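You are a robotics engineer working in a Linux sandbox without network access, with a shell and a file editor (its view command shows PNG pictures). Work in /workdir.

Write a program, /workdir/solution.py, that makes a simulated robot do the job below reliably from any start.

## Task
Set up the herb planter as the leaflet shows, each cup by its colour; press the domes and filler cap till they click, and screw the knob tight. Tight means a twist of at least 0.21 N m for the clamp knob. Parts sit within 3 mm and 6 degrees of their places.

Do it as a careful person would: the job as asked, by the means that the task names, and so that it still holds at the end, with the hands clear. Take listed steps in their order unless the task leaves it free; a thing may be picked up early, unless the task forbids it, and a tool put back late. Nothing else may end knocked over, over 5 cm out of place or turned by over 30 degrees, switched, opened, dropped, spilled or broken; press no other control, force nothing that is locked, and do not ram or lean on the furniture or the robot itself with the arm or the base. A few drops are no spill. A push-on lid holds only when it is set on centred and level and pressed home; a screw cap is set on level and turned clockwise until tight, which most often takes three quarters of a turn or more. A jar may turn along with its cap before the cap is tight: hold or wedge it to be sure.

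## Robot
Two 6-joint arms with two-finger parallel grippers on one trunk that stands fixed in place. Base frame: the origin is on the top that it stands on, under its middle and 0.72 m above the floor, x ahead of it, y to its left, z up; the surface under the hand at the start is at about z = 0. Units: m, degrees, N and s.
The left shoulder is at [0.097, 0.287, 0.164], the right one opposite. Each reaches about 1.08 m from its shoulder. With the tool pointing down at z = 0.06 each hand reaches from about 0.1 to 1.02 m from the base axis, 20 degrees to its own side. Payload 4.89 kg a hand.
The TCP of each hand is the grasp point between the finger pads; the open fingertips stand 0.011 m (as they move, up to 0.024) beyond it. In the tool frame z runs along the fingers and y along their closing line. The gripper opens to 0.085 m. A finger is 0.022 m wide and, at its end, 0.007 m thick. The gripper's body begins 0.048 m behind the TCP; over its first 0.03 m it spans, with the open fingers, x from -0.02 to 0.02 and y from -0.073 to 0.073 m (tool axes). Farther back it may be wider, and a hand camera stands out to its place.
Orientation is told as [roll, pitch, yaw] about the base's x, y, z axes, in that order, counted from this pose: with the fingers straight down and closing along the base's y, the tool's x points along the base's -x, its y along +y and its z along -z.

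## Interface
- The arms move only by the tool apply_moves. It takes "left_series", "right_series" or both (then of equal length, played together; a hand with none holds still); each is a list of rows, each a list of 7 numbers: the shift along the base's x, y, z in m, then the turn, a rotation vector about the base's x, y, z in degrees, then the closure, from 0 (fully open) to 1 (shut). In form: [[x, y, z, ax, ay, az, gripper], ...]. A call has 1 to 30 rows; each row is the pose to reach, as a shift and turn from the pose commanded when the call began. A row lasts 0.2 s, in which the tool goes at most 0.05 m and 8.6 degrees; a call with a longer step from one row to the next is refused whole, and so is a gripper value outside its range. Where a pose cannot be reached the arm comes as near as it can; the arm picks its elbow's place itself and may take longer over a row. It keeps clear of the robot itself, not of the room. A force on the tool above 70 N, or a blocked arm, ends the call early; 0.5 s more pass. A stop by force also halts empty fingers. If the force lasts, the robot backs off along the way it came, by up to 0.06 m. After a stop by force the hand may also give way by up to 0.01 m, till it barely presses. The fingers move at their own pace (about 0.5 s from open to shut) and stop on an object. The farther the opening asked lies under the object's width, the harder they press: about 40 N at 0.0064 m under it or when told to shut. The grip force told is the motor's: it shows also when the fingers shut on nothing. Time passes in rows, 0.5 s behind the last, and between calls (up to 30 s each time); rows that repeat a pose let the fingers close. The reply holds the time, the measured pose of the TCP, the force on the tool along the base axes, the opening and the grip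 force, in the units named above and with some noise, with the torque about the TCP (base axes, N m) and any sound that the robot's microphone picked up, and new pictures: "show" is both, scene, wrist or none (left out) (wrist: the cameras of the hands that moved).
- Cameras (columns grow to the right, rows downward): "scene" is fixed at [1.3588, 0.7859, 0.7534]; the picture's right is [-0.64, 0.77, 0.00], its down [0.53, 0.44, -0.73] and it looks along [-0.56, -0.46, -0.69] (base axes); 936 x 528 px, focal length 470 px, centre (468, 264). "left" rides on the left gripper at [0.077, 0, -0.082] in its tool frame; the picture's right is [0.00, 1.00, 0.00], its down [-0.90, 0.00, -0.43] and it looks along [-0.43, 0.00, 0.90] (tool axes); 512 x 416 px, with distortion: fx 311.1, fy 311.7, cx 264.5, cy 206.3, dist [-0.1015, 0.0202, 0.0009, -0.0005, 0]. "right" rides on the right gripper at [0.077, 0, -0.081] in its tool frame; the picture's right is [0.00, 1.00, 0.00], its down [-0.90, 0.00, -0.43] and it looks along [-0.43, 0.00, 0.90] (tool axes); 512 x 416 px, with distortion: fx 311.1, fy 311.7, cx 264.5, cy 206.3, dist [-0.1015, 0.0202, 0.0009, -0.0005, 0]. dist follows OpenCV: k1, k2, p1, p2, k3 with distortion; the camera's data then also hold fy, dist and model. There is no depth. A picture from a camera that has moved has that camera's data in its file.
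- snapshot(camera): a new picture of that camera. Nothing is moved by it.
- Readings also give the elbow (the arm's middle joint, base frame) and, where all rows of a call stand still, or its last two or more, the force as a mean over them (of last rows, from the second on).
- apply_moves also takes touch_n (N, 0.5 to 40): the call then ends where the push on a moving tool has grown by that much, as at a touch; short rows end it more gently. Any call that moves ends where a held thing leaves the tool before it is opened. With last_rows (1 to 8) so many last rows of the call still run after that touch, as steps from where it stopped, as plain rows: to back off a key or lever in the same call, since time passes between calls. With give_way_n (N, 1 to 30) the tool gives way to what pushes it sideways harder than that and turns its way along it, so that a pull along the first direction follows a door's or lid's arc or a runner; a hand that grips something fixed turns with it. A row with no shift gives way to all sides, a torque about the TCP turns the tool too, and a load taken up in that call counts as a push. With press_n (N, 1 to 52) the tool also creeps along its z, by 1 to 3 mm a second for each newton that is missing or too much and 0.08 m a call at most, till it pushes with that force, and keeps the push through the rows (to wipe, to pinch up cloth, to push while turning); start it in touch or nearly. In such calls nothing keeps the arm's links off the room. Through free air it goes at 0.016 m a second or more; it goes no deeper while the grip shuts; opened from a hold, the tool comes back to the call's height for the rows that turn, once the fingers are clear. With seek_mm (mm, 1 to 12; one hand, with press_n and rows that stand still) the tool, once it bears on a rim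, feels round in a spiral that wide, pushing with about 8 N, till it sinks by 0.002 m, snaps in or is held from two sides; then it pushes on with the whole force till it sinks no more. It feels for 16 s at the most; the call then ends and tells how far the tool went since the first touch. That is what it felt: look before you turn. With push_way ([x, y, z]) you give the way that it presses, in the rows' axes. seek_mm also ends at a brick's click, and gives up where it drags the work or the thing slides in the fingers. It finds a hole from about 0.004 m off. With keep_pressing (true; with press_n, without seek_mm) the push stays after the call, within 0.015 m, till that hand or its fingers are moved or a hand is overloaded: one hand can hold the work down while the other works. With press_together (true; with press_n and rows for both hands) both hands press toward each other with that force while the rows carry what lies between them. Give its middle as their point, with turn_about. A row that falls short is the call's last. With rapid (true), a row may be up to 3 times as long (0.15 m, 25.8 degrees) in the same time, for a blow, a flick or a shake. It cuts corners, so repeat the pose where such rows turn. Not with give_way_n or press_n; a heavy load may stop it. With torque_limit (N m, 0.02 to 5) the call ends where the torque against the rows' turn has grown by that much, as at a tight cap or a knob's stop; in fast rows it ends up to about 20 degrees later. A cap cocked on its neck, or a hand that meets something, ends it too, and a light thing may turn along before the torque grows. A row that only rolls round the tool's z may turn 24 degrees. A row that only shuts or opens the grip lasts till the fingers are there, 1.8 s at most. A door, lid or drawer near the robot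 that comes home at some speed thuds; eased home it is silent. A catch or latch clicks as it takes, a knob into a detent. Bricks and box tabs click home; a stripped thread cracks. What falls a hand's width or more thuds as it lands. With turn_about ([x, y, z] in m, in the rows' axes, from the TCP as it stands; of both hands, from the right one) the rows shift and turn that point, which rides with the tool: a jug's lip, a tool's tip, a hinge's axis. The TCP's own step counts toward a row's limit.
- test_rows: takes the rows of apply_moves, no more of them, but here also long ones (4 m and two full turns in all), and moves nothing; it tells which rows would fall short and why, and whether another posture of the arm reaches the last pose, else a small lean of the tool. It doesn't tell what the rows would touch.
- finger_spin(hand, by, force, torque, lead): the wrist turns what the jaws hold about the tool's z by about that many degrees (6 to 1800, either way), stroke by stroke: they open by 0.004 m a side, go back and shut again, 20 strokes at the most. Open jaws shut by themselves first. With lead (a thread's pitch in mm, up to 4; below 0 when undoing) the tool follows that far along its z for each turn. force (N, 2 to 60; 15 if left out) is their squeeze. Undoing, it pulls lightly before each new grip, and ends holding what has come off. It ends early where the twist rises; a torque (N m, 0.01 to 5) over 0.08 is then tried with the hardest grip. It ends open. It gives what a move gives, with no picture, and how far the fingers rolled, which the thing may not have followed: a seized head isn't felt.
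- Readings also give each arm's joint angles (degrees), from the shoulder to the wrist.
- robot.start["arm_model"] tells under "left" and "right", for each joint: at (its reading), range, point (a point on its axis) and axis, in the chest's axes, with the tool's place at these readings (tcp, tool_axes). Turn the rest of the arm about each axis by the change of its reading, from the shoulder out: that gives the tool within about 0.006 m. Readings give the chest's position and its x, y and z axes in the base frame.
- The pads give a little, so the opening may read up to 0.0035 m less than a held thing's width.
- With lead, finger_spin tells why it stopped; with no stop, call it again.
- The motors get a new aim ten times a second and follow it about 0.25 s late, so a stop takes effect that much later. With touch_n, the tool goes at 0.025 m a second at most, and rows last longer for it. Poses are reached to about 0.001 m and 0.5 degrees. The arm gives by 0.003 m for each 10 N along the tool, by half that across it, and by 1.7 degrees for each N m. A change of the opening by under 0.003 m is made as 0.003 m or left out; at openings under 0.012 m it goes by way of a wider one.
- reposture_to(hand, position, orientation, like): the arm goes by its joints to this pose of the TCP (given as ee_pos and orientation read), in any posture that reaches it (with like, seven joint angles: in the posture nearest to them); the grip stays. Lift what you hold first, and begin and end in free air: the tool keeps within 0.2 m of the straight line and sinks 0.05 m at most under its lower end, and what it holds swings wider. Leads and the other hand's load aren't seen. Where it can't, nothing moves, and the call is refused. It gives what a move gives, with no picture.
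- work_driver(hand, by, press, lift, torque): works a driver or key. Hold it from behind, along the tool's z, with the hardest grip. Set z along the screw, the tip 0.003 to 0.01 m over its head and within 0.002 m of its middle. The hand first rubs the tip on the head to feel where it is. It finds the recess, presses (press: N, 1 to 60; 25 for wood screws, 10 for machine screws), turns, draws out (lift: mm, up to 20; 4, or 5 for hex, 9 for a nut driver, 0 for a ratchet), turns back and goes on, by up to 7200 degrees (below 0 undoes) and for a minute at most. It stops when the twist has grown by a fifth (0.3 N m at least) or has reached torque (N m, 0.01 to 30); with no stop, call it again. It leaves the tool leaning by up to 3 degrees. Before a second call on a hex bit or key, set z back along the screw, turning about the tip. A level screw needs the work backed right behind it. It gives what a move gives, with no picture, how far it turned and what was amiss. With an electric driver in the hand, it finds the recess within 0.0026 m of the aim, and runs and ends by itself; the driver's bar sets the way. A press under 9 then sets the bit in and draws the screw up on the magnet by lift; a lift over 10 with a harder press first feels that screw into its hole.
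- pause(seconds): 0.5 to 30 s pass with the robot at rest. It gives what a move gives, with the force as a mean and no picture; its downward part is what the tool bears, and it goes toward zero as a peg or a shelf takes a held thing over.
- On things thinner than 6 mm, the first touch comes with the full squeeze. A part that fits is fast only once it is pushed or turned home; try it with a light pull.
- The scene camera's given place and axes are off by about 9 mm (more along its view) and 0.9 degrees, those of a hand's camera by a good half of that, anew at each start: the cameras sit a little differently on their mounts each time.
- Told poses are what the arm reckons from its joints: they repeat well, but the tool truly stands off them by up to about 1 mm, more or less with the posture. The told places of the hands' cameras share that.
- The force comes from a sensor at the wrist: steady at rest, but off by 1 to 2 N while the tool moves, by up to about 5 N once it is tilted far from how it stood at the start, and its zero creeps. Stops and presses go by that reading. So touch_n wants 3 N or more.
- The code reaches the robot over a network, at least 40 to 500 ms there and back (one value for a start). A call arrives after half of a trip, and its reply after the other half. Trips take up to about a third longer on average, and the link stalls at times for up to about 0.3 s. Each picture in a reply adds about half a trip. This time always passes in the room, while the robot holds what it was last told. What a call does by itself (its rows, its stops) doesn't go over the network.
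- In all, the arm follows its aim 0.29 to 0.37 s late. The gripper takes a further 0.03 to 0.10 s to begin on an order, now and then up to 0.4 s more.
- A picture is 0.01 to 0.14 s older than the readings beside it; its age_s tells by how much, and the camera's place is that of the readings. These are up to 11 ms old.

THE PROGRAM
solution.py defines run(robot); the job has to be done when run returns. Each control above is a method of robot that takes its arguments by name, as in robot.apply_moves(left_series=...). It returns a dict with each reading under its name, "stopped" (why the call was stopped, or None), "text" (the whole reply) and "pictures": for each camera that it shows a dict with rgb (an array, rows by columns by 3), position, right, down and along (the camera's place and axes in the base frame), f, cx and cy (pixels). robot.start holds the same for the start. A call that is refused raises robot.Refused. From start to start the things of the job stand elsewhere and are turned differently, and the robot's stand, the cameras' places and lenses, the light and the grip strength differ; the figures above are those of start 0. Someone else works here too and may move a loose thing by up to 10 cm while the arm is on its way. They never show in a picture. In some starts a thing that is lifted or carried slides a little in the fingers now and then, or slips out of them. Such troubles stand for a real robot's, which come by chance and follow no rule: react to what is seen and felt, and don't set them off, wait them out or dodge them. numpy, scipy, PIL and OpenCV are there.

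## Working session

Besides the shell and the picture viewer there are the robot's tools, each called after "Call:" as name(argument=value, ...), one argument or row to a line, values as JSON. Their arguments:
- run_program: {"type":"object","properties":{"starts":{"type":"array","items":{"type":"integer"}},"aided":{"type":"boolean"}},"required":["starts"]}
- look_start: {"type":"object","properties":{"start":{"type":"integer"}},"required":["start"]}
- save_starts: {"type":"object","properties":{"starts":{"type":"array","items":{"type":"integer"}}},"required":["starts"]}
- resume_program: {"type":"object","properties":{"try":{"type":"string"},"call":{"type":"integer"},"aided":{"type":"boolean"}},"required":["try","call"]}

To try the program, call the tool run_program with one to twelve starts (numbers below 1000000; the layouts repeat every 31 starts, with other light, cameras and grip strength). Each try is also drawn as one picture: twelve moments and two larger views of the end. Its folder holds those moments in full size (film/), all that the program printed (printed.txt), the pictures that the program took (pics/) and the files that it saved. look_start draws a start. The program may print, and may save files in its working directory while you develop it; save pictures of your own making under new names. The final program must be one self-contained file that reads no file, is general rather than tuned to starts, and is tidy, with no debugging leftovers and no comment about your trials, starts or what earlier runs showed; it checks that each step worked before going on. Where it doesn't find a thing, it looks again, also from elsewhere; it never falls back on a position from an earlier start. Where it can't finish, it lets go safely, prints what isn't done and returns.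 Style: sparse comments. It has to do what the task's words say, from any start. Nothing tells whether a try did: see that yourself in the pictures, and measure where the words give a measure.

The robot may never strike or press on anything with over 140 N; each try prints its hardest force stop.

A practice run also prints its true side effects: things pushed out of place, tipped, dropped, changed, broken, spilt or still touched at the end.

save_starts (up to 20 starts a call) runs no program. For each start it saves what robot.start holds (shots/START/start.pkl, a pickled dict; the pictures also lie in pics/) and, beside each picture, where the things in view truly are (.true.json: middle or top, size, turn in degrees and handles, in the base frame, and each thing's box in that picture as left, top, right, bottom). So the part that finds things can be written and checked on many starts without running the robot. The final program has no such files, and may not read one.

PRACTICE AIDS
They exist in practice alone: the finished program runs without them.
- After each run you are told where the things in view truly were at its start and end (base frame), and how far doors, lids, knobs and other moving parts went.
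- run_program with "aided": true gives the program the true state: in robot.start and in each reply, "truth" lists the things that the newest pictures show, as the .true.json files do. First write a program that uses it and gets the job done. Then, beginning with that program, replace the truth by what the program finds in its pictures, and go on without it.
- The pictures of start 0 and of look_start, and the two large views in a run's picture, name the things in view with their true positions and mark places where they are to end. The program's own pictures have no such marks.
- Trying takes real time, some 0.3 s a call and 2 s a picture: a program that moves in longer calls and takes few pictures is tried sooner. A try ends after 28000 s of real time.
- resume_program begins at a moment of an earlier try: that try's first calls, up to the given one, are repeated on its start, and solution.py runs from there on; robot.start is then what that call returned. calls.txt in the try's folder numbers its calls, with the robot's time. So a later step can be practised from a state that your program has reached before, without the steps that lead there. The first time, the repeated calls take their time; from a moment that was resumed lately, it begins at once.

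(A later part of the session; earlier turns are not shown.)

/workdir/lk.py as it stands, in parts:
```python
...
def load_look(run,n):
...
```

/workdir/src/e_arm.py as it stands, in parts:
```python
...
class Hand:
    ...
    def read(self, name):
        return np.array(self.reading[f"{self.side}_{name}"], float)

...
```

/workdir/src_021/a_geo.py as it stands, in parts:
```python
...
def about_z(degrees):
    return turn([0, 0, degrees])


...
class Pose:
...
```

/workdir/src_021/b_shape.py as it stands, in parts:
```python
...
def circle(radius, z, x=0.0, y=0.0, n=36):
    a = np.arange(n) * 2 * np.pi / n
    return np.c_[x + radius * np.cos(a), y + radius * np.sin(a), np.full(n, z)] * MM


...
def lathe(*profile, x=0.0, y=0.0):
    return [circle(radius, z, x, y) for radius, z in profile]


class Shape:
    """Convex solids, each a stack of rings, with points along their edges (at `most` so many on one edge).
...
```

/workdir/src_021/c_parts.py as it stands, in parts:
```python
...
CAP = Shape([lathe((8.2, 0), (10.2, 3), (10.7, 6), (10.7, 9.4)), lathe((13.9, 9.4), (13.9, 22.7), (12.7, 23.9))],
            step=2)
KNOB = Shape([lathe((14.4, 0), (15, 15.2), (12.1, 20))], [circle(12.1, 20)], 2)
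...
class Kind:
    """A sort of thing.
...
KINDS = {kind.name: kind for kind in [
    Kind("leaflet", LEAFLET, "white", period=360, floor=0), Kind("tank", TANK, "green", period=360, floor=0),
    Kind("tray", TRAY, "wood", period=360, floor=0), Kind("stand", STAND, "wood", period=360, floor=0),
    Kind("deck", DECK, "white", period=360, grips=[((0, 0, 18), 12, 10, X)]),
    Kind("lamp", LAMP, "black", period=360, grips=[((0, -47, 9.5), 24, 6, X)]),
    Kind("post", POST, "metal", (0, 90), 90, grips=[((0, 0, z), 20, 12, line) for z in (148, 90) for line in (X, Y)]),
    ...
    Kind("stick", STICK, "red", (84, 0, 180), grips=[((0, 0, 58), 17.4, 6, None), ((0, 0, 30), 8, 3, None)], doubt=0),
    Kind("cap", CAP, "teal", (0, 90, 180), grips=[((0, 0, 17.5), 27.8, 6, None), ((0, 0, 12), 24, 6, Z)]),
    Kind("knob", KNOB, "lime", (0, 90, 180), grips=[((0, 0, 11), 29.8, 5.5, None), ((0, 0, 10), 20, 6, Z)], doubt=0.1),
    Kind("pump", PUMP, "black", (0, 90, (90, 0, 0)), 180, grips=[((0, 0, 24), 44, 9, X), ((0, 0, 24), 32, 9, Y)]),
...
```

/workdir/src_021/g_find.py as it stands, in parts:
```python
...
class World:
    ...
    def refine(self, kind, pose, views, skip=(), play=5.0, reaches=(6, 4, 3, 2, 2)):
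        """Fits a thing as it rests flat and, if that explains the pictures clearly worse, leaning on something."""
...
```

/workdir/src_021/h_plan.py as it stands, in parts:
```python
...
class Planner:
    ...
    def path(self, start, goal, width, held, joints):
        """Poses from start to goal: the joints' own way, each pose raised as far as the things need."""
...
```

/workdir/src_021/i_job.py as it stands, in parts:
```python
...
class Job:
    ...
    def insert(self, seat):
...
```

View /workdir/v/m.png

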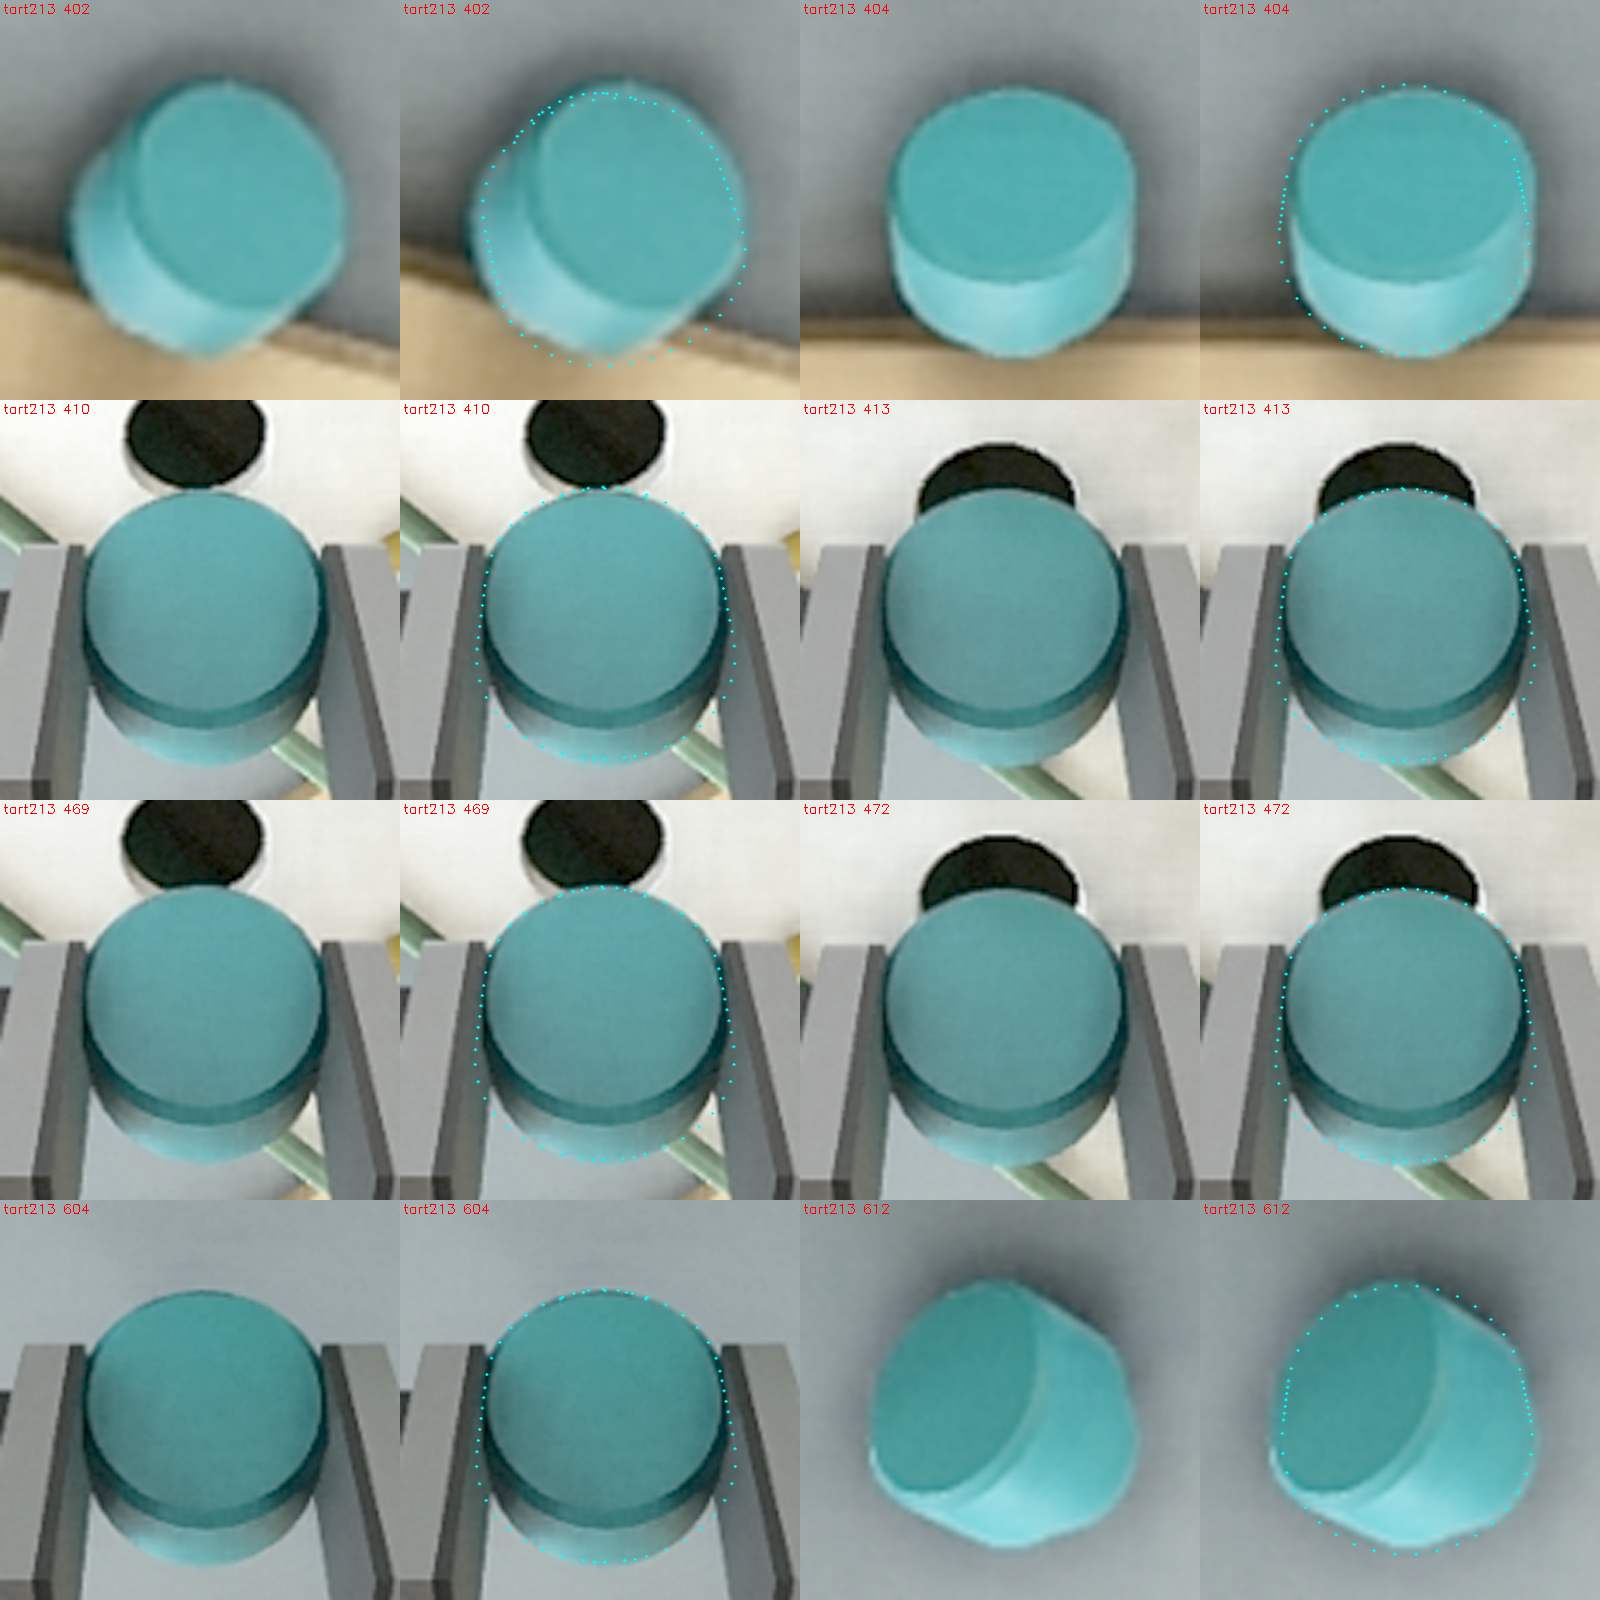

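```bash
cd /workdir && cat src/d_fit.py; sed -n 35,128p src/b_shape.py
```

```text
# ---------------------------------------------------------------- fitting shapes to pictures

def match_edges(view, shape, pose, reach, tint=None, blockers=(), focus=None):
    """Looks across each seen edge of the shape for the picture's edge, up to `reach` pixels off."""
    eye = view.pose.p
    index, outline = shape.visible(pose.local(eye))
    points = pose(shape.points[index])
    uv = view.project(points)
    keep = view.shows(points, blockers)
    if focus is not None:
        keep &= np.linalg.norm(points - focus, axis=1) < 0.03
    index, outline, points, uv = index[keep], outline[keep], points[keep], uv[keep]
    if not len(index):
        return None
    along = view.project(points + shape.tangents[index] @ pose.R.T * MM) - uv
    normal = along[:, ::-1] * [1, -1] / (np.linalg.norm(along, axis=1, keepdims=True) + 1e-9)
    outward = view.project(points + (shape.first + shape.second)[index] @ pose.R.T * MM) - uv
    normal *= np.where(np.sum(normal * outward, 1) < 0, -1, 1)[:, None]
    steps = np.arange(-reach - 2.5, reach + 2.6, 0.5)
    line = uv[:, None] + steps[None, :, None] * normal[:, None]
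    side = normal[:, None, ::-1] * [0.8, -0.8]
    colour = sum(sample(view.smooth, line + k * side) for k in (-1, 0, 1)) / 3
    level = ndimage.uniform_filter1d(colour.mean(2), 15, axis=1)[:, 4:-4]
    strength = np.linalg.norm(colour[:, 6:-2] - colour[:, 2:-6], axis=2) / (level + 40)
    left, mid, right = strength[:, :-2], strength[:, 1:-1], strength[:, 2:]
    worth = mid / (mid + 0.25) * ((mid >= left) & (mid > right) & (mid > 0.05))
    worth *= sample(view.clear, line[:, 5:-5])
    if tint is not None:
        drop = np.maximum(view.excess(tint, line[:, :-10], line[:, 10:]), 0)
        worth *= np.where(outline[:, None], 0.3 + 1.2 * drop, 0.7)
    offsets = steps[5:-5]
    best = np.argmax(worth * np.exp(-(offsets / reach) ** 2), 1)
    pick = np.arange(len(best)), best
    fine = 0.25 * (left - right)[pick] / np.minimum((left - 2 * mid + right)[pick], -1e-6)
    target = uv + normal * (offsets[best] + np.clip(fine, -0.25, 0.25))[:, None]
    return index, target, normal, worth[pick]


def edge_misses(view, shape, pose, match):
    index, target, normal, _ = match
    return np.sum((view.project(pose(shape.points[index])) - target) * normal, 1)


def solve(misses, weights, slack, pull, scale):
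    """Robust Gauss-Newton step; `slack` is each unknown's prior spread about `pull`."""
    base = misses(np.zeros(len(slack)))
    jacobian = np.stack([(misses(d) - base) / 1e-5 for d in np.eye(len(slack)) * 1e-5], 1)
    prior, x = np.diag(1 / slack ** 2), np.zeros(len(slack))
    for _ in range(5):
        w = weights / (1 + ((base + jacobian @ x) / scale) ** 2) ** 2 / scale ** 2 * 0.1
        x = np.linalg.solve(jacobian.T @ (jacobian * w[:, None]) + prior, prior @ pull - jacobian.T @ (w * base))
    return x


def fit(views, shape, start, slack, reaches=(9, 6, 4, 3, 2, 2), tint=None, blockers=(), axes=np.eye(3), pivot=None,
        focus=None):
    """Refines a pose; slack gives the play in mm and degrees along and about `axes`; only edges near `focus` count.

    Returns the pose and the share of the shape's edges that the pictures confirm."""
    pivot = start(shape.middle) if pivot is None else pivot
    frame = Pose(pivot, axes)
    slack = np.r_[np.array(slack[:3]) * MM, np.radians(slack[3:])] + 1e-7
    inner, x, matches = frame.inv @ start, np.zeros(6), []

    def placed(step):
        return frame.nudged(step) @ inner

    for reach in reaches:
        matches = [(v, match_edges(v, shape, placed(x), reach, tint, blockers, focus)) for v in views]
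        matches = [(v, m) for v, m in matches if m]
        if not matches:
            return start, 0.0

        def misses(d):
            pose = placed(x + d)
            return np.concatenate([edge_misses(v, shape, pose, m) for v, m in matches])

        x = x + solve(misses, np.concatenate([m[3] for _, m in matches]), slack, -x, 0.45 * reach)
    found = np.concatenate([m[3] for _, m in matches])
    good = np.exp(-misses(np.zeros(6)) ** 2 / 1.5) * np.minimum(1, found / 0.2)
    return placed(x), good.sum() / (len(good) + 10)
class Shape:
    """Convex solids, each a stack of rings, with points along their edges (at `most` so many on one edge).

    marks: counterclockwise outlines on faces, or seen through a clear shape; holes: lower and upper rings of through holes;
    mouth: the half-widths and height of an opening through which the inside is seen."""

    def __init__(self, solids, marks=(), step=3.0, most=999, holes=(), mouth=None, clear=False):
        self.solids, self.mouth, self.clear, self.planes, edges = solids, mouth, clear, [], []
        for rings in solids:
            walls = []
            for low, high in zip(rings, rings[1:]):
                n = np.cross(np.roll(low, -1, 0) - low, high - low)
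                walls.append(n / np.linalg.norm(n, axis=1, keepdims=True))
                edges += zip(low, high, walls[-1], np.roll(walls[-1], 1, 0))
            faces = [np.tile(-Z, (len(rings[0]), 1))] + walls + [np.tile(Z, (len(rings[0]), 1))]
            for ring, below, above in zip(rings, faces, faces[1:]):
                edges += zip(ring, np.roll(ring, -1, 0), below, above)
            bevels = [unit(a + b) for _, _, a, b in edges[-12:]] if len(rings[0]) == 4 else []
            normals = np.vstack(walls + bevels + [-Z, Z])
            self.planes.append((normals, (np.vstack(rings) @ normals.T).max(0)))
        solid_edges = len(edges)
        marks = [(ring, unit(np.cross(ring, np.roll(ring, -1, 0)).sum(0))) for ring in marks]
        for ring, normal in marks + [(ring, 0 * Z) for hole in holes for ring in hole]:
            edges += [(a, b, normal, normal) for a, b in zip(ring, np.roll(ring, -1, 0))]
        start, end, first, second = map(np.array, zip(*edges))
        counts = self.counts(np.minimum(np.linalg.norm(end - start, axis=1) / (step * MM), most))
        owner = np.repeat(np.arange(len(edges)), counts)
        along = np.concatenate([(np.arange(c) + 0.5) / c for c in counts])
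        self.tangents = (end - start)[owner]
        self.points = start[owner] + self.tangents * along[:, None]
        self.tangents /= np.linalg.norm(self.tangents, axis=1, keepdims=True)
        self.first, self.second = first[owner], second[owner]
        self.holes, self.rims = holes and Shape(holes), np.flatnonzero(~self.first.any(1))
        self.sharp = (np.sum(self.first * self.second, 1) < 0.5) | (owner >= solid_edges)
        self.outward = (self.first + self.second)[owner < solid_edges]
        self.outward /= np.linalg.norm(self.outward, axis=1, keepdims=True)
        self.corners = np.vstack([np.vstack(rings) for rings in solids])
        self.middle = (self.corners.min(0) + self.corners.max(0)) / 2
        self.centre = np.average([np.vstack(rings).mean(0) for rings in solids], 0,
                                 [ConvexHull(np.vstack(rings)).volume for rings in solids])
        self.outline = self.points[np.random.default_rng(0).permutation(len(self.points))[:70]]
        self.size = np.ptp(self.corners, axis=0).max()
        self.radius = np.linalg.norm(self.corners - self.middle, axis=1).max()

    @staticmethod
    def counts(lengths):
        return np.maximum(1, np.round(lengths)).astype(int)

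    def distance(self, points):
        """How far points lie outside the solids (a lower bound; negative inside)."""
        return np.min([(points @ normals.T - offsets).max(-1) for normals, offsets in self.planes], 0)

    def probes(self, depth, count=110):
        """Points a little inside and a little outside the edges."""
        edge = self.points[:len(self.outward)]
        inside, outside = edge - depth * self.outward, edge + 1.6 * depth * self.outward
        outside = outside[self.distance(outside) > 0.5 * depth]
        return [p[np.random.default_rng(0).permutation(len(p))[:count]] for p in (inside, outside)]

    def crossings(self, points, eye):
        """Whether the line of sight meets the shape before, and behind, each point."""
        d = eye - points
        d /= np.linalg.norm(d, axis=1, keepdims=True)
        before, behind = np.zeros((2, len(points)), bool)
        for normals, offsets in self.planes:
            rate = d @ normals.T
            rate[np.abs(rate) < 1e-9] = 1e-9
            t = (offsets - 0.25 * MM - points @ normals.T) / rate
            enter, leave = np.where(rate < 0, t, -9).max(1), np.where(rate > 0, t, 9).min(1)
            before |= leave > np.maximum(enter, 0)
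            behind |= leave > enter
        return before, behind

    def visible(self, eye):
        """Indices of the edge points seen from eye, and which of them lie on the outline."""
        d = eye - self.points
        a, b = np.sum(d * self.first, 1) > 0, np.sum(d * self.second, 1) > 0
        index = np.flatnonzero((a ^ b) | (a & b & self.sharp))
        hidden, backed = self.crossings(self.points[index], eye)
        if self.mouth is not None:
            limit, points = np.array(self.mouth) * MM, self.points[index]
            through = points + d[index] * ((limit[2] - points[:, 2]) / d[index, 2])[:, None]
            hidden &= ~((np.abs(points) < limit).all(1) & (np.abs(through) < limit)[:, :2].all(1))
        index, outline = index[~hidden], ((a ^ b)[index] & ~backed)[~hidden]
        through = self.rims
        if self.holes:
            rims = self.points[through]
            across = 1.96 * (self.holes.middle[2] - rims[:, 2]) / d[through, 2]
            through = through[self.holes.distance(rims + d[through] * across[:, None]) < 0]
        elif self.clear:
            through = np.arange(len(self.outward), len(self.points))
            through = through[np.sum(d[through] * np.cross(self.tangents[through], Z), 1) * d[through, 2] < 0]
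        return np.r_[index, through], np.r_[outline, through < 0]
```

```bash
cd /workdir && cat > v/t98.py <<'EOF'
exec(open('lk.py').read().split("if __name__")[0])
def note(*a): pass
name=sys.argv[1]; kind=KINDS[name]
sol=[lathe((8.2, 0), (10.2, 3), (10.7, 6), (10.7, 9.4)), lathe((13.9, 9.4), (13.9, 22.7), (12.7, 23.9))]
variants=[kind.shape]+([Shape(sol,[circle(12.7,23.9)],2),Shape(sol,[circle(12.7,23.9),circle(13.9,22.7)],2)] if name=='cap' else [])
for f in sorted(glob.glob('runs/019*/log.txt')+glob.glob('runs/021*/log.txt')):
    run=f.split('/')[1]; ns=[(int(l.split()[0]),l.split('tilt')[1].strip()) for l in open(f) if f'sight {name}' in l]
    pairs=[(a,b) for a,b in zip(ns,ns[1:]) if b[0]-a[0]<=3]
    for (a,_),(b,txt) in pairs[:(9 if '213' in run else 2)]:
        v1,*_=load_look(run,a); v2,W,T,_=load_look(run,b); t=W.one(name); out=[]
        for s in variants:
            kind.shape=t.shape=s
            out.append(' '.join('%.2f'%max(W.refine(kind,Pose(t.middle,about_z(y)@rest)@Pose(-s.middle),[v1,v2],[t]).score for y in range(0,360,30 if rest[2,0]**2>.5 else 360)) for rest in kind.rests))
        print(run[:3],run[-3:],a,txt,'|',' | '.join(out),flush=True)
EOF
timeout 550 python v/t98.py cap
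```

```text
019 198 374 90 score 0.86 | 0.69 0.85 0.48 | 0.67 0.86 0.48 | 0.67 0.84 0.48
019 198 389 90 score 0.82 | 0.64 0.82 0.46 | 0.62 0.82 0.46 | 0.62 0.81 0.46
019 199 413 0 score 0.91 | 0.91 0.56 0.54 | 0.83 0.55 0.54 | 0.86 0.54 0.54
019 200 787 0 score 0.91 | 0.91 0.56 0.57 | 0.83 0.56 0.57 | 0.86 0.54 0.57
019 201 406 0 score 0.91 | 0.91 0.60 0.56 | 0.81 0.60 0.56 | 0.84 0.60 0.56
019 202 523 0 score 0.82 | 0.82 0.61 0.63 | 0.79 0.60 0.63 | 0.81 0.60 0.63
019 203 470 0 score 0.82 | 0.82 0.62 0.57 | 0.82 0.60 0.57 | 0.82 0.58 0.57
019 204 426 0 score 0.88 | 0.88 0.58 0.57 | 0.82 0.58 0.57 | 0.84 0.58 0.57
019 205 533 0 score 0.86 | 0.86 0.52 0.47 | 0.82 0.52 0.47 | 0.82 0.52 0.47
019 206 474 0 score 0.87 | 0.87 0.55 0.55 | 0.84 0.54 0.55 | 0.85 0.52 0.55
019 208 400 0 score 0.87 | 0.87 0.51 0.57 | 0.81 0.51 0.57 | 0.83 0.49 0.57
019 209 419 0 score 0.88 | 0.88 0.54 0.57 | 0.81 0.53 0.57 | 0.84 0.52 0.57
021 210 386 0 score 0.86 | 0.86 0.61 0.64 | 0.83 0.59 0.64 | 0.84 0.59 0.64
021 211 390 0 score 0.87 | 0.87 0.63 0.59 | 0.82 0.63 0.59 | 0.82 0.63 0.59
021 212 381 0 score 0.86 | 0.86 0.53 0.53 | 0.82 0.54 0.53 | 0.84 0.53 0.53
021 213 402 0 score 0.75 | 0.75 0.63 0.52 | 0.69 0.58 0.52 | 0.69 0.58 0.52
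021 213 610 0 score 0.68 | 0.68 0.54 0.48 | 0.64 0.54 0.48 | 0.63 0.54 0.48
021 213 620 0 score 0.66 | 0.66 0.58 0.47 | 0.64 0.58 0.47 | 0.62 0.56 0.47
021 213 832 90 score 0.86 | 0.72 0.86 0.55 | 0.70 0.86 0.55 | 0.70 0.86 0.55
021 213 846 0 score 0.90 | 0.89 0.62 0.59 | 0.84 0.60 0.59 | 0.87 0.59 0.59
021 214 405 90 score 0.86 | 0.71 0.85 0.53 | 0.68 0.85 0.53 | 0.67 0.85 0.53
021 214 419 90 score 0.83 | 0.58 0.83 0.46 | 0.60 0.83 0.46 | 0.59 0.82 0.46
021 215 414 0 score 0.86 | 0.86 0.57 0.52 | 0.78 0.57 0.52 | 0.82 0.55 0.52
021 216 404 0 score 0.86 | 0.86 0.66 0.67 | 0.81 0.64 0.67 | 0.84 0.62 0.67
021 216 418 0 score 0.88 | 0.88 0.60 0.60 | 0.82 0.58 0.60 | 0.85 0.58 0.60
021 217 459 0 score 0.85 | 0.85 0.58 0.56 | 0.77 0.58 0.56 | 0.80 0.58 0.56
021 219 418 0 score 0.89 | 0.89 0.56 0.48 | 0.82 0.54 0.48 | 0.84 0.54 0.48
021 222 431 90 score 0.88 | 0.71 0.88 0.55 | 0.68 0.88 0.55 | 0.68 0.88 0.55
021 222 445 90 score 0.84 | 0.52 0.84 0.45 | 0.56 0.84 0.45 | 0.55 0.83 0.45
021 231 479 0 score 0.83 | 0.83 0.63 0.58 | 0.78 0.62 0.58 | 0.80 0.59 0.58
021 236 512 0 score 0.90 | 0.90 0.52 0.46 | 0.82 0.53 0.46 | 0.84 0.52 0.46
021 236 526 90 score 0.49 | 0.49 0.50 0.40 | 0.44 0.50 0.40 | 0.49 0.50 0.40
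```

```bash
cd /workdir && python - <<'EOF'
import sys; sys.path.insert(0,'/workdir'); from sub import *
sub('c','''    Kind("cap", CAP, "teal", (0, 90, 180), grips=[((0, 0, 17.5), 27.8, 6, None), ((0, 0, 12), 24, 6, Z)]),
    Kind("knob", KNOB, "lime", (0, 90, 180), grips=[((0, 0, 11), 29.8, 5.5, None), ((0, 0, 10), 20, 6, Z)], doubt=0.1),''',
'''    Kind("cap", CAP, "teal", (0, 90, 180, 59), grips=[((0, 0, 17.5), 27.8, 6, None), ((0, 0, 12), 24, 6, Z)]),
    Kind("knob", KNOB, "lime", (0, 90, 180, 121), doubt=0.1,
         grips=[((0, 0, 11), 29.8, 5.5, None), ((0, 0, 10), 20, 6, Z)]),''')
EOF
(timeout 570 python v/t98.py knob > v/knob.txt &) ; timeout 570 python v/t98.py cap; cat v/knob.txt | awk '{printf "%s %s %s %s %s %s %s;  ", $2,$4,$6,$8,$9,$10,$11} NR%3==0{print ""}'
```

```text
019 198 374 90 score 0.86 | 0.69 0.85 0.48 0.60 | 0.67 0.86 0.48 0.61 | 0.67 0.84 0.48 0.59
019 198 389 90 score 0.82 | 0.64 0.82 0.46 0.66 | 0.62 0.82 0.46 0.63 | 0.62 0.81 0.46 0.61
019 199 413 0 score 0.91 | 0.91 0.56 0.54 0.67 | 0.83 0.55 0.54 0.64 | 0.86 0.54 0.54 0.62
019 200 787 0 score 0.91 | 0.91 0.56 0.57 0.63 | 0.83 0.56 0.57 0.62 | 0.86 0.54 0.57 0.59
019 201 406 0 score 0.91 | 0.91 0.60 0.56 0.77 | 0.81 0.60 0.56 0.71 | 0.84 0.60 0.56 0.69
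019 202 523 0 score 0.82 | 0.82 0.61 0.63 0.81 | 0.79 0.60 0.63 0.74 | 0.81 0.60 0.63 0.71
019 203 470 0 score 0.82 | 0.82 0.62 0.57 0.73 | 0.82 0.60 0.57 0.69 | 0.82 0.58 0.57 0.68
019 204 426 0 score 0.88 | 0.88 0.58 0.57 0.77 | 0.82 0.58 0.57 0.72 | 0.84 0.58 0.57 0.68
019 205 533 0 score 0.86 | 0.86 0.52 0.47 0.63 | 0.82 0.52 0.47 0.62 | 0.82 0.52 0.47 0.61
019 206 474 0 score 0.87 | 0.87 0.55 0.55 0.69 | 0.84 0.54 0.55 0.67 | 0.85 0.52 0.55 0.65
019 208 400 0 score 0.87 | 0.87 0.51 0.57 0.67 | 0.81 0.51 0.57 0.65 | 0.83 0.49 0.57 0.63
019 209 419 0 score 0.88 | 0.88 0.54 0.57 0.67 | 0.81 0.53 0.57 0.64 | 0.84 0.52 0.57 0.63
021 210 386 0 score 0.86 | 0.86 0.61 0.64 0.74 | 0.83 0.59 0.64 0.69 | 0.84 0.59 0.64 0.66
021 211 390 0 score 0.87 | 0.87 0.63 0.59 0.80 | 0.82 0.63 0.59 0.73 | 0.82 0.63 0.59 0.70
021 212 381 0 score 0.86 | 0.86 0.53 0.53 0.69 | 0.82 0.54 0.53 0.66 | 0.84 0.53 0.53 0.67
021 213 402 0 score 0.75 | 0.75 0.63 0.52 0.84 | 0.69 0.58 0.52 0.81 | 0.69 0.58 0.52 0.81
021 213 610 0 score 0.68 | 0.68 0.54 0.48 0.85 | 0.64 0.54 0.48 0.82 | 0.63 0.54 0.48 0.80
021 213 620 0 score 0.66 | 0.66 0.58 0.47 0.85 | 0.64 0.58 0.47 0.81 | 0.62 0.56 0.47 0.81
021 213 832 90 score 0.86 | 0.72 0.86 0.55 0.72 | 0.70 0.86 0.55 0.65 | 0.70 0.86 0.55 0.63
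021 213 846 0 score 0.90 | 0.89 0.62 0.59 0.78 | 0.84 0.60 0.59 0.71 | 0.87 0.59 0.59 0.69
021 214 405 90 score 0.86 | 0.71 0.85 0.53 0.65 | 0.68 0.85 0.53 0.63 | 0.67 0.85 0.53 0.62
021 214 419 90 score 0.83 | 0.58 0.83 0.46 0.68 | 0.60 0.83 0.46 0.65 | 0.59 0.82 0.46 0.64
021 215 414 0 score 0.86 | 0.86 0.57 0.52 0.68 | 0.78 0.57 0.52 0.65 | 0.82 0.55 0.52 0.63
021 216 404 0 score 0.86 | 0.86 0.66 0.67 0.73 | 0.81 0.64 0.67 0.67 | 0.84 0.62 0.67 0.66
021 216 418 0 score 0.88 | 0.88 0.60 0.60 0.77 | 0.82 0.58 0.60 0.69 | 0.85 0.58 0.60 0.67
021 217 459 0 score 0.85 | 0.85 0.58 0.56 0.75 | 0.77 0.58 0.56 0.71 | 0.80 0.58 0.56 0.68
021 219 418 0 score 0.89 | 0.89 0.56 0.48 0.69 | 0.82 0.54 0.48 0.67 | 0.84 0.54 0.48 0.66
021 222 431 90 score 0.88 | 0.71 0.88 0.55 0.63 | 0.68 0.88 0.55 0.59 | 0.68 0.88 0.55 0.58
021 222 445 90 score 0.84 | 0.52 0.84 0.45 0.63 | 0.56 0.84 0.45 0.60 | 0.55 0.83 0.45 0.59
021 231 479 0 score 0.83 | 0.83 0.63 0.58 0.75 | 0.78 0.62 0.58 0.69 | 0.80 0.59 0.58 0.67
021 236 512 0 score 0.90 | 0.90 0.52 0.46 0.64 | 0.82 0.53 0.46 0.62 | 0.84 0.52 0.46 0.62
021 236 526 90 score 0.49 | 0.49 0.50 0.40 0.66 | 0.44 0.50 0.40 0.65 | 0.49 0.50 0.40 0.64
198 0 0.77 0.77 0.41 0.55 0.47;  198 0 0.76 0.76 0.44 0.57 0.48;  199 17 0.72 0.72 0.48 0.43 0.47;  
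200 1 0.72 0.72 0.45 0.48 0.41;  201 0 0.79 0.79 0.50 0.63 0.55;  201 0 0.79 0.79 0.53 0.64 0.52;  
202 0 0.79 0.79 0.40 0.58 0.39;  203 0 0.76 0.76 0.43 0.57 0.43;  204 0 0.80 0.80 0.46 0.63 0.44;  
204 0 0.79 0.79 0.48 0.63 0.47;  205 0 0.84 0.84 0.47 0.68 0.49;  205 0 0.83 0.82 0.48 0.64 0.47;  
206 0 0.70 0.70 0.36 0.50 0.44;  206 0 0.75 0.76 0.44 0.57 0.45;  208 16 0.69 0.69 0.49 0.57 0.50;  
209 1 0.76 0.76 0.45 0.52 0.45;  210 1 0.79 0.79 0.49 0.55 0.64;  211 0 0.75 0.74 0.46 0.57 0.46;  
211 0 0.80 0.80 0.56 0.66 0.54;  212 0 0.79 0.79 0.47 0.57 0.44;  212 0 0.82 0.82 0.49 0.63 0.48;  
213 0 0.77 0.77 0.46 0.56 0.47;  213 0 0.78 0.78 0.44 0.57 0.45;  215 0 0.81 0.81 0.48 0.62 0.48;  
215 0 0.81 0.80 0.54 0.69 0.53;  216 0 0.82 0.82 0.48 0.70 0.47;  217 0 0.81 0.81 0.55 0.64 0.54;  
217 0 0.83 0.82 0.55 0.63 0.53;  219 0 0.82 0.82 0.49 0.60 0.51;  231 0 0.80 0.80 0.46 0.55 0.38;  
```

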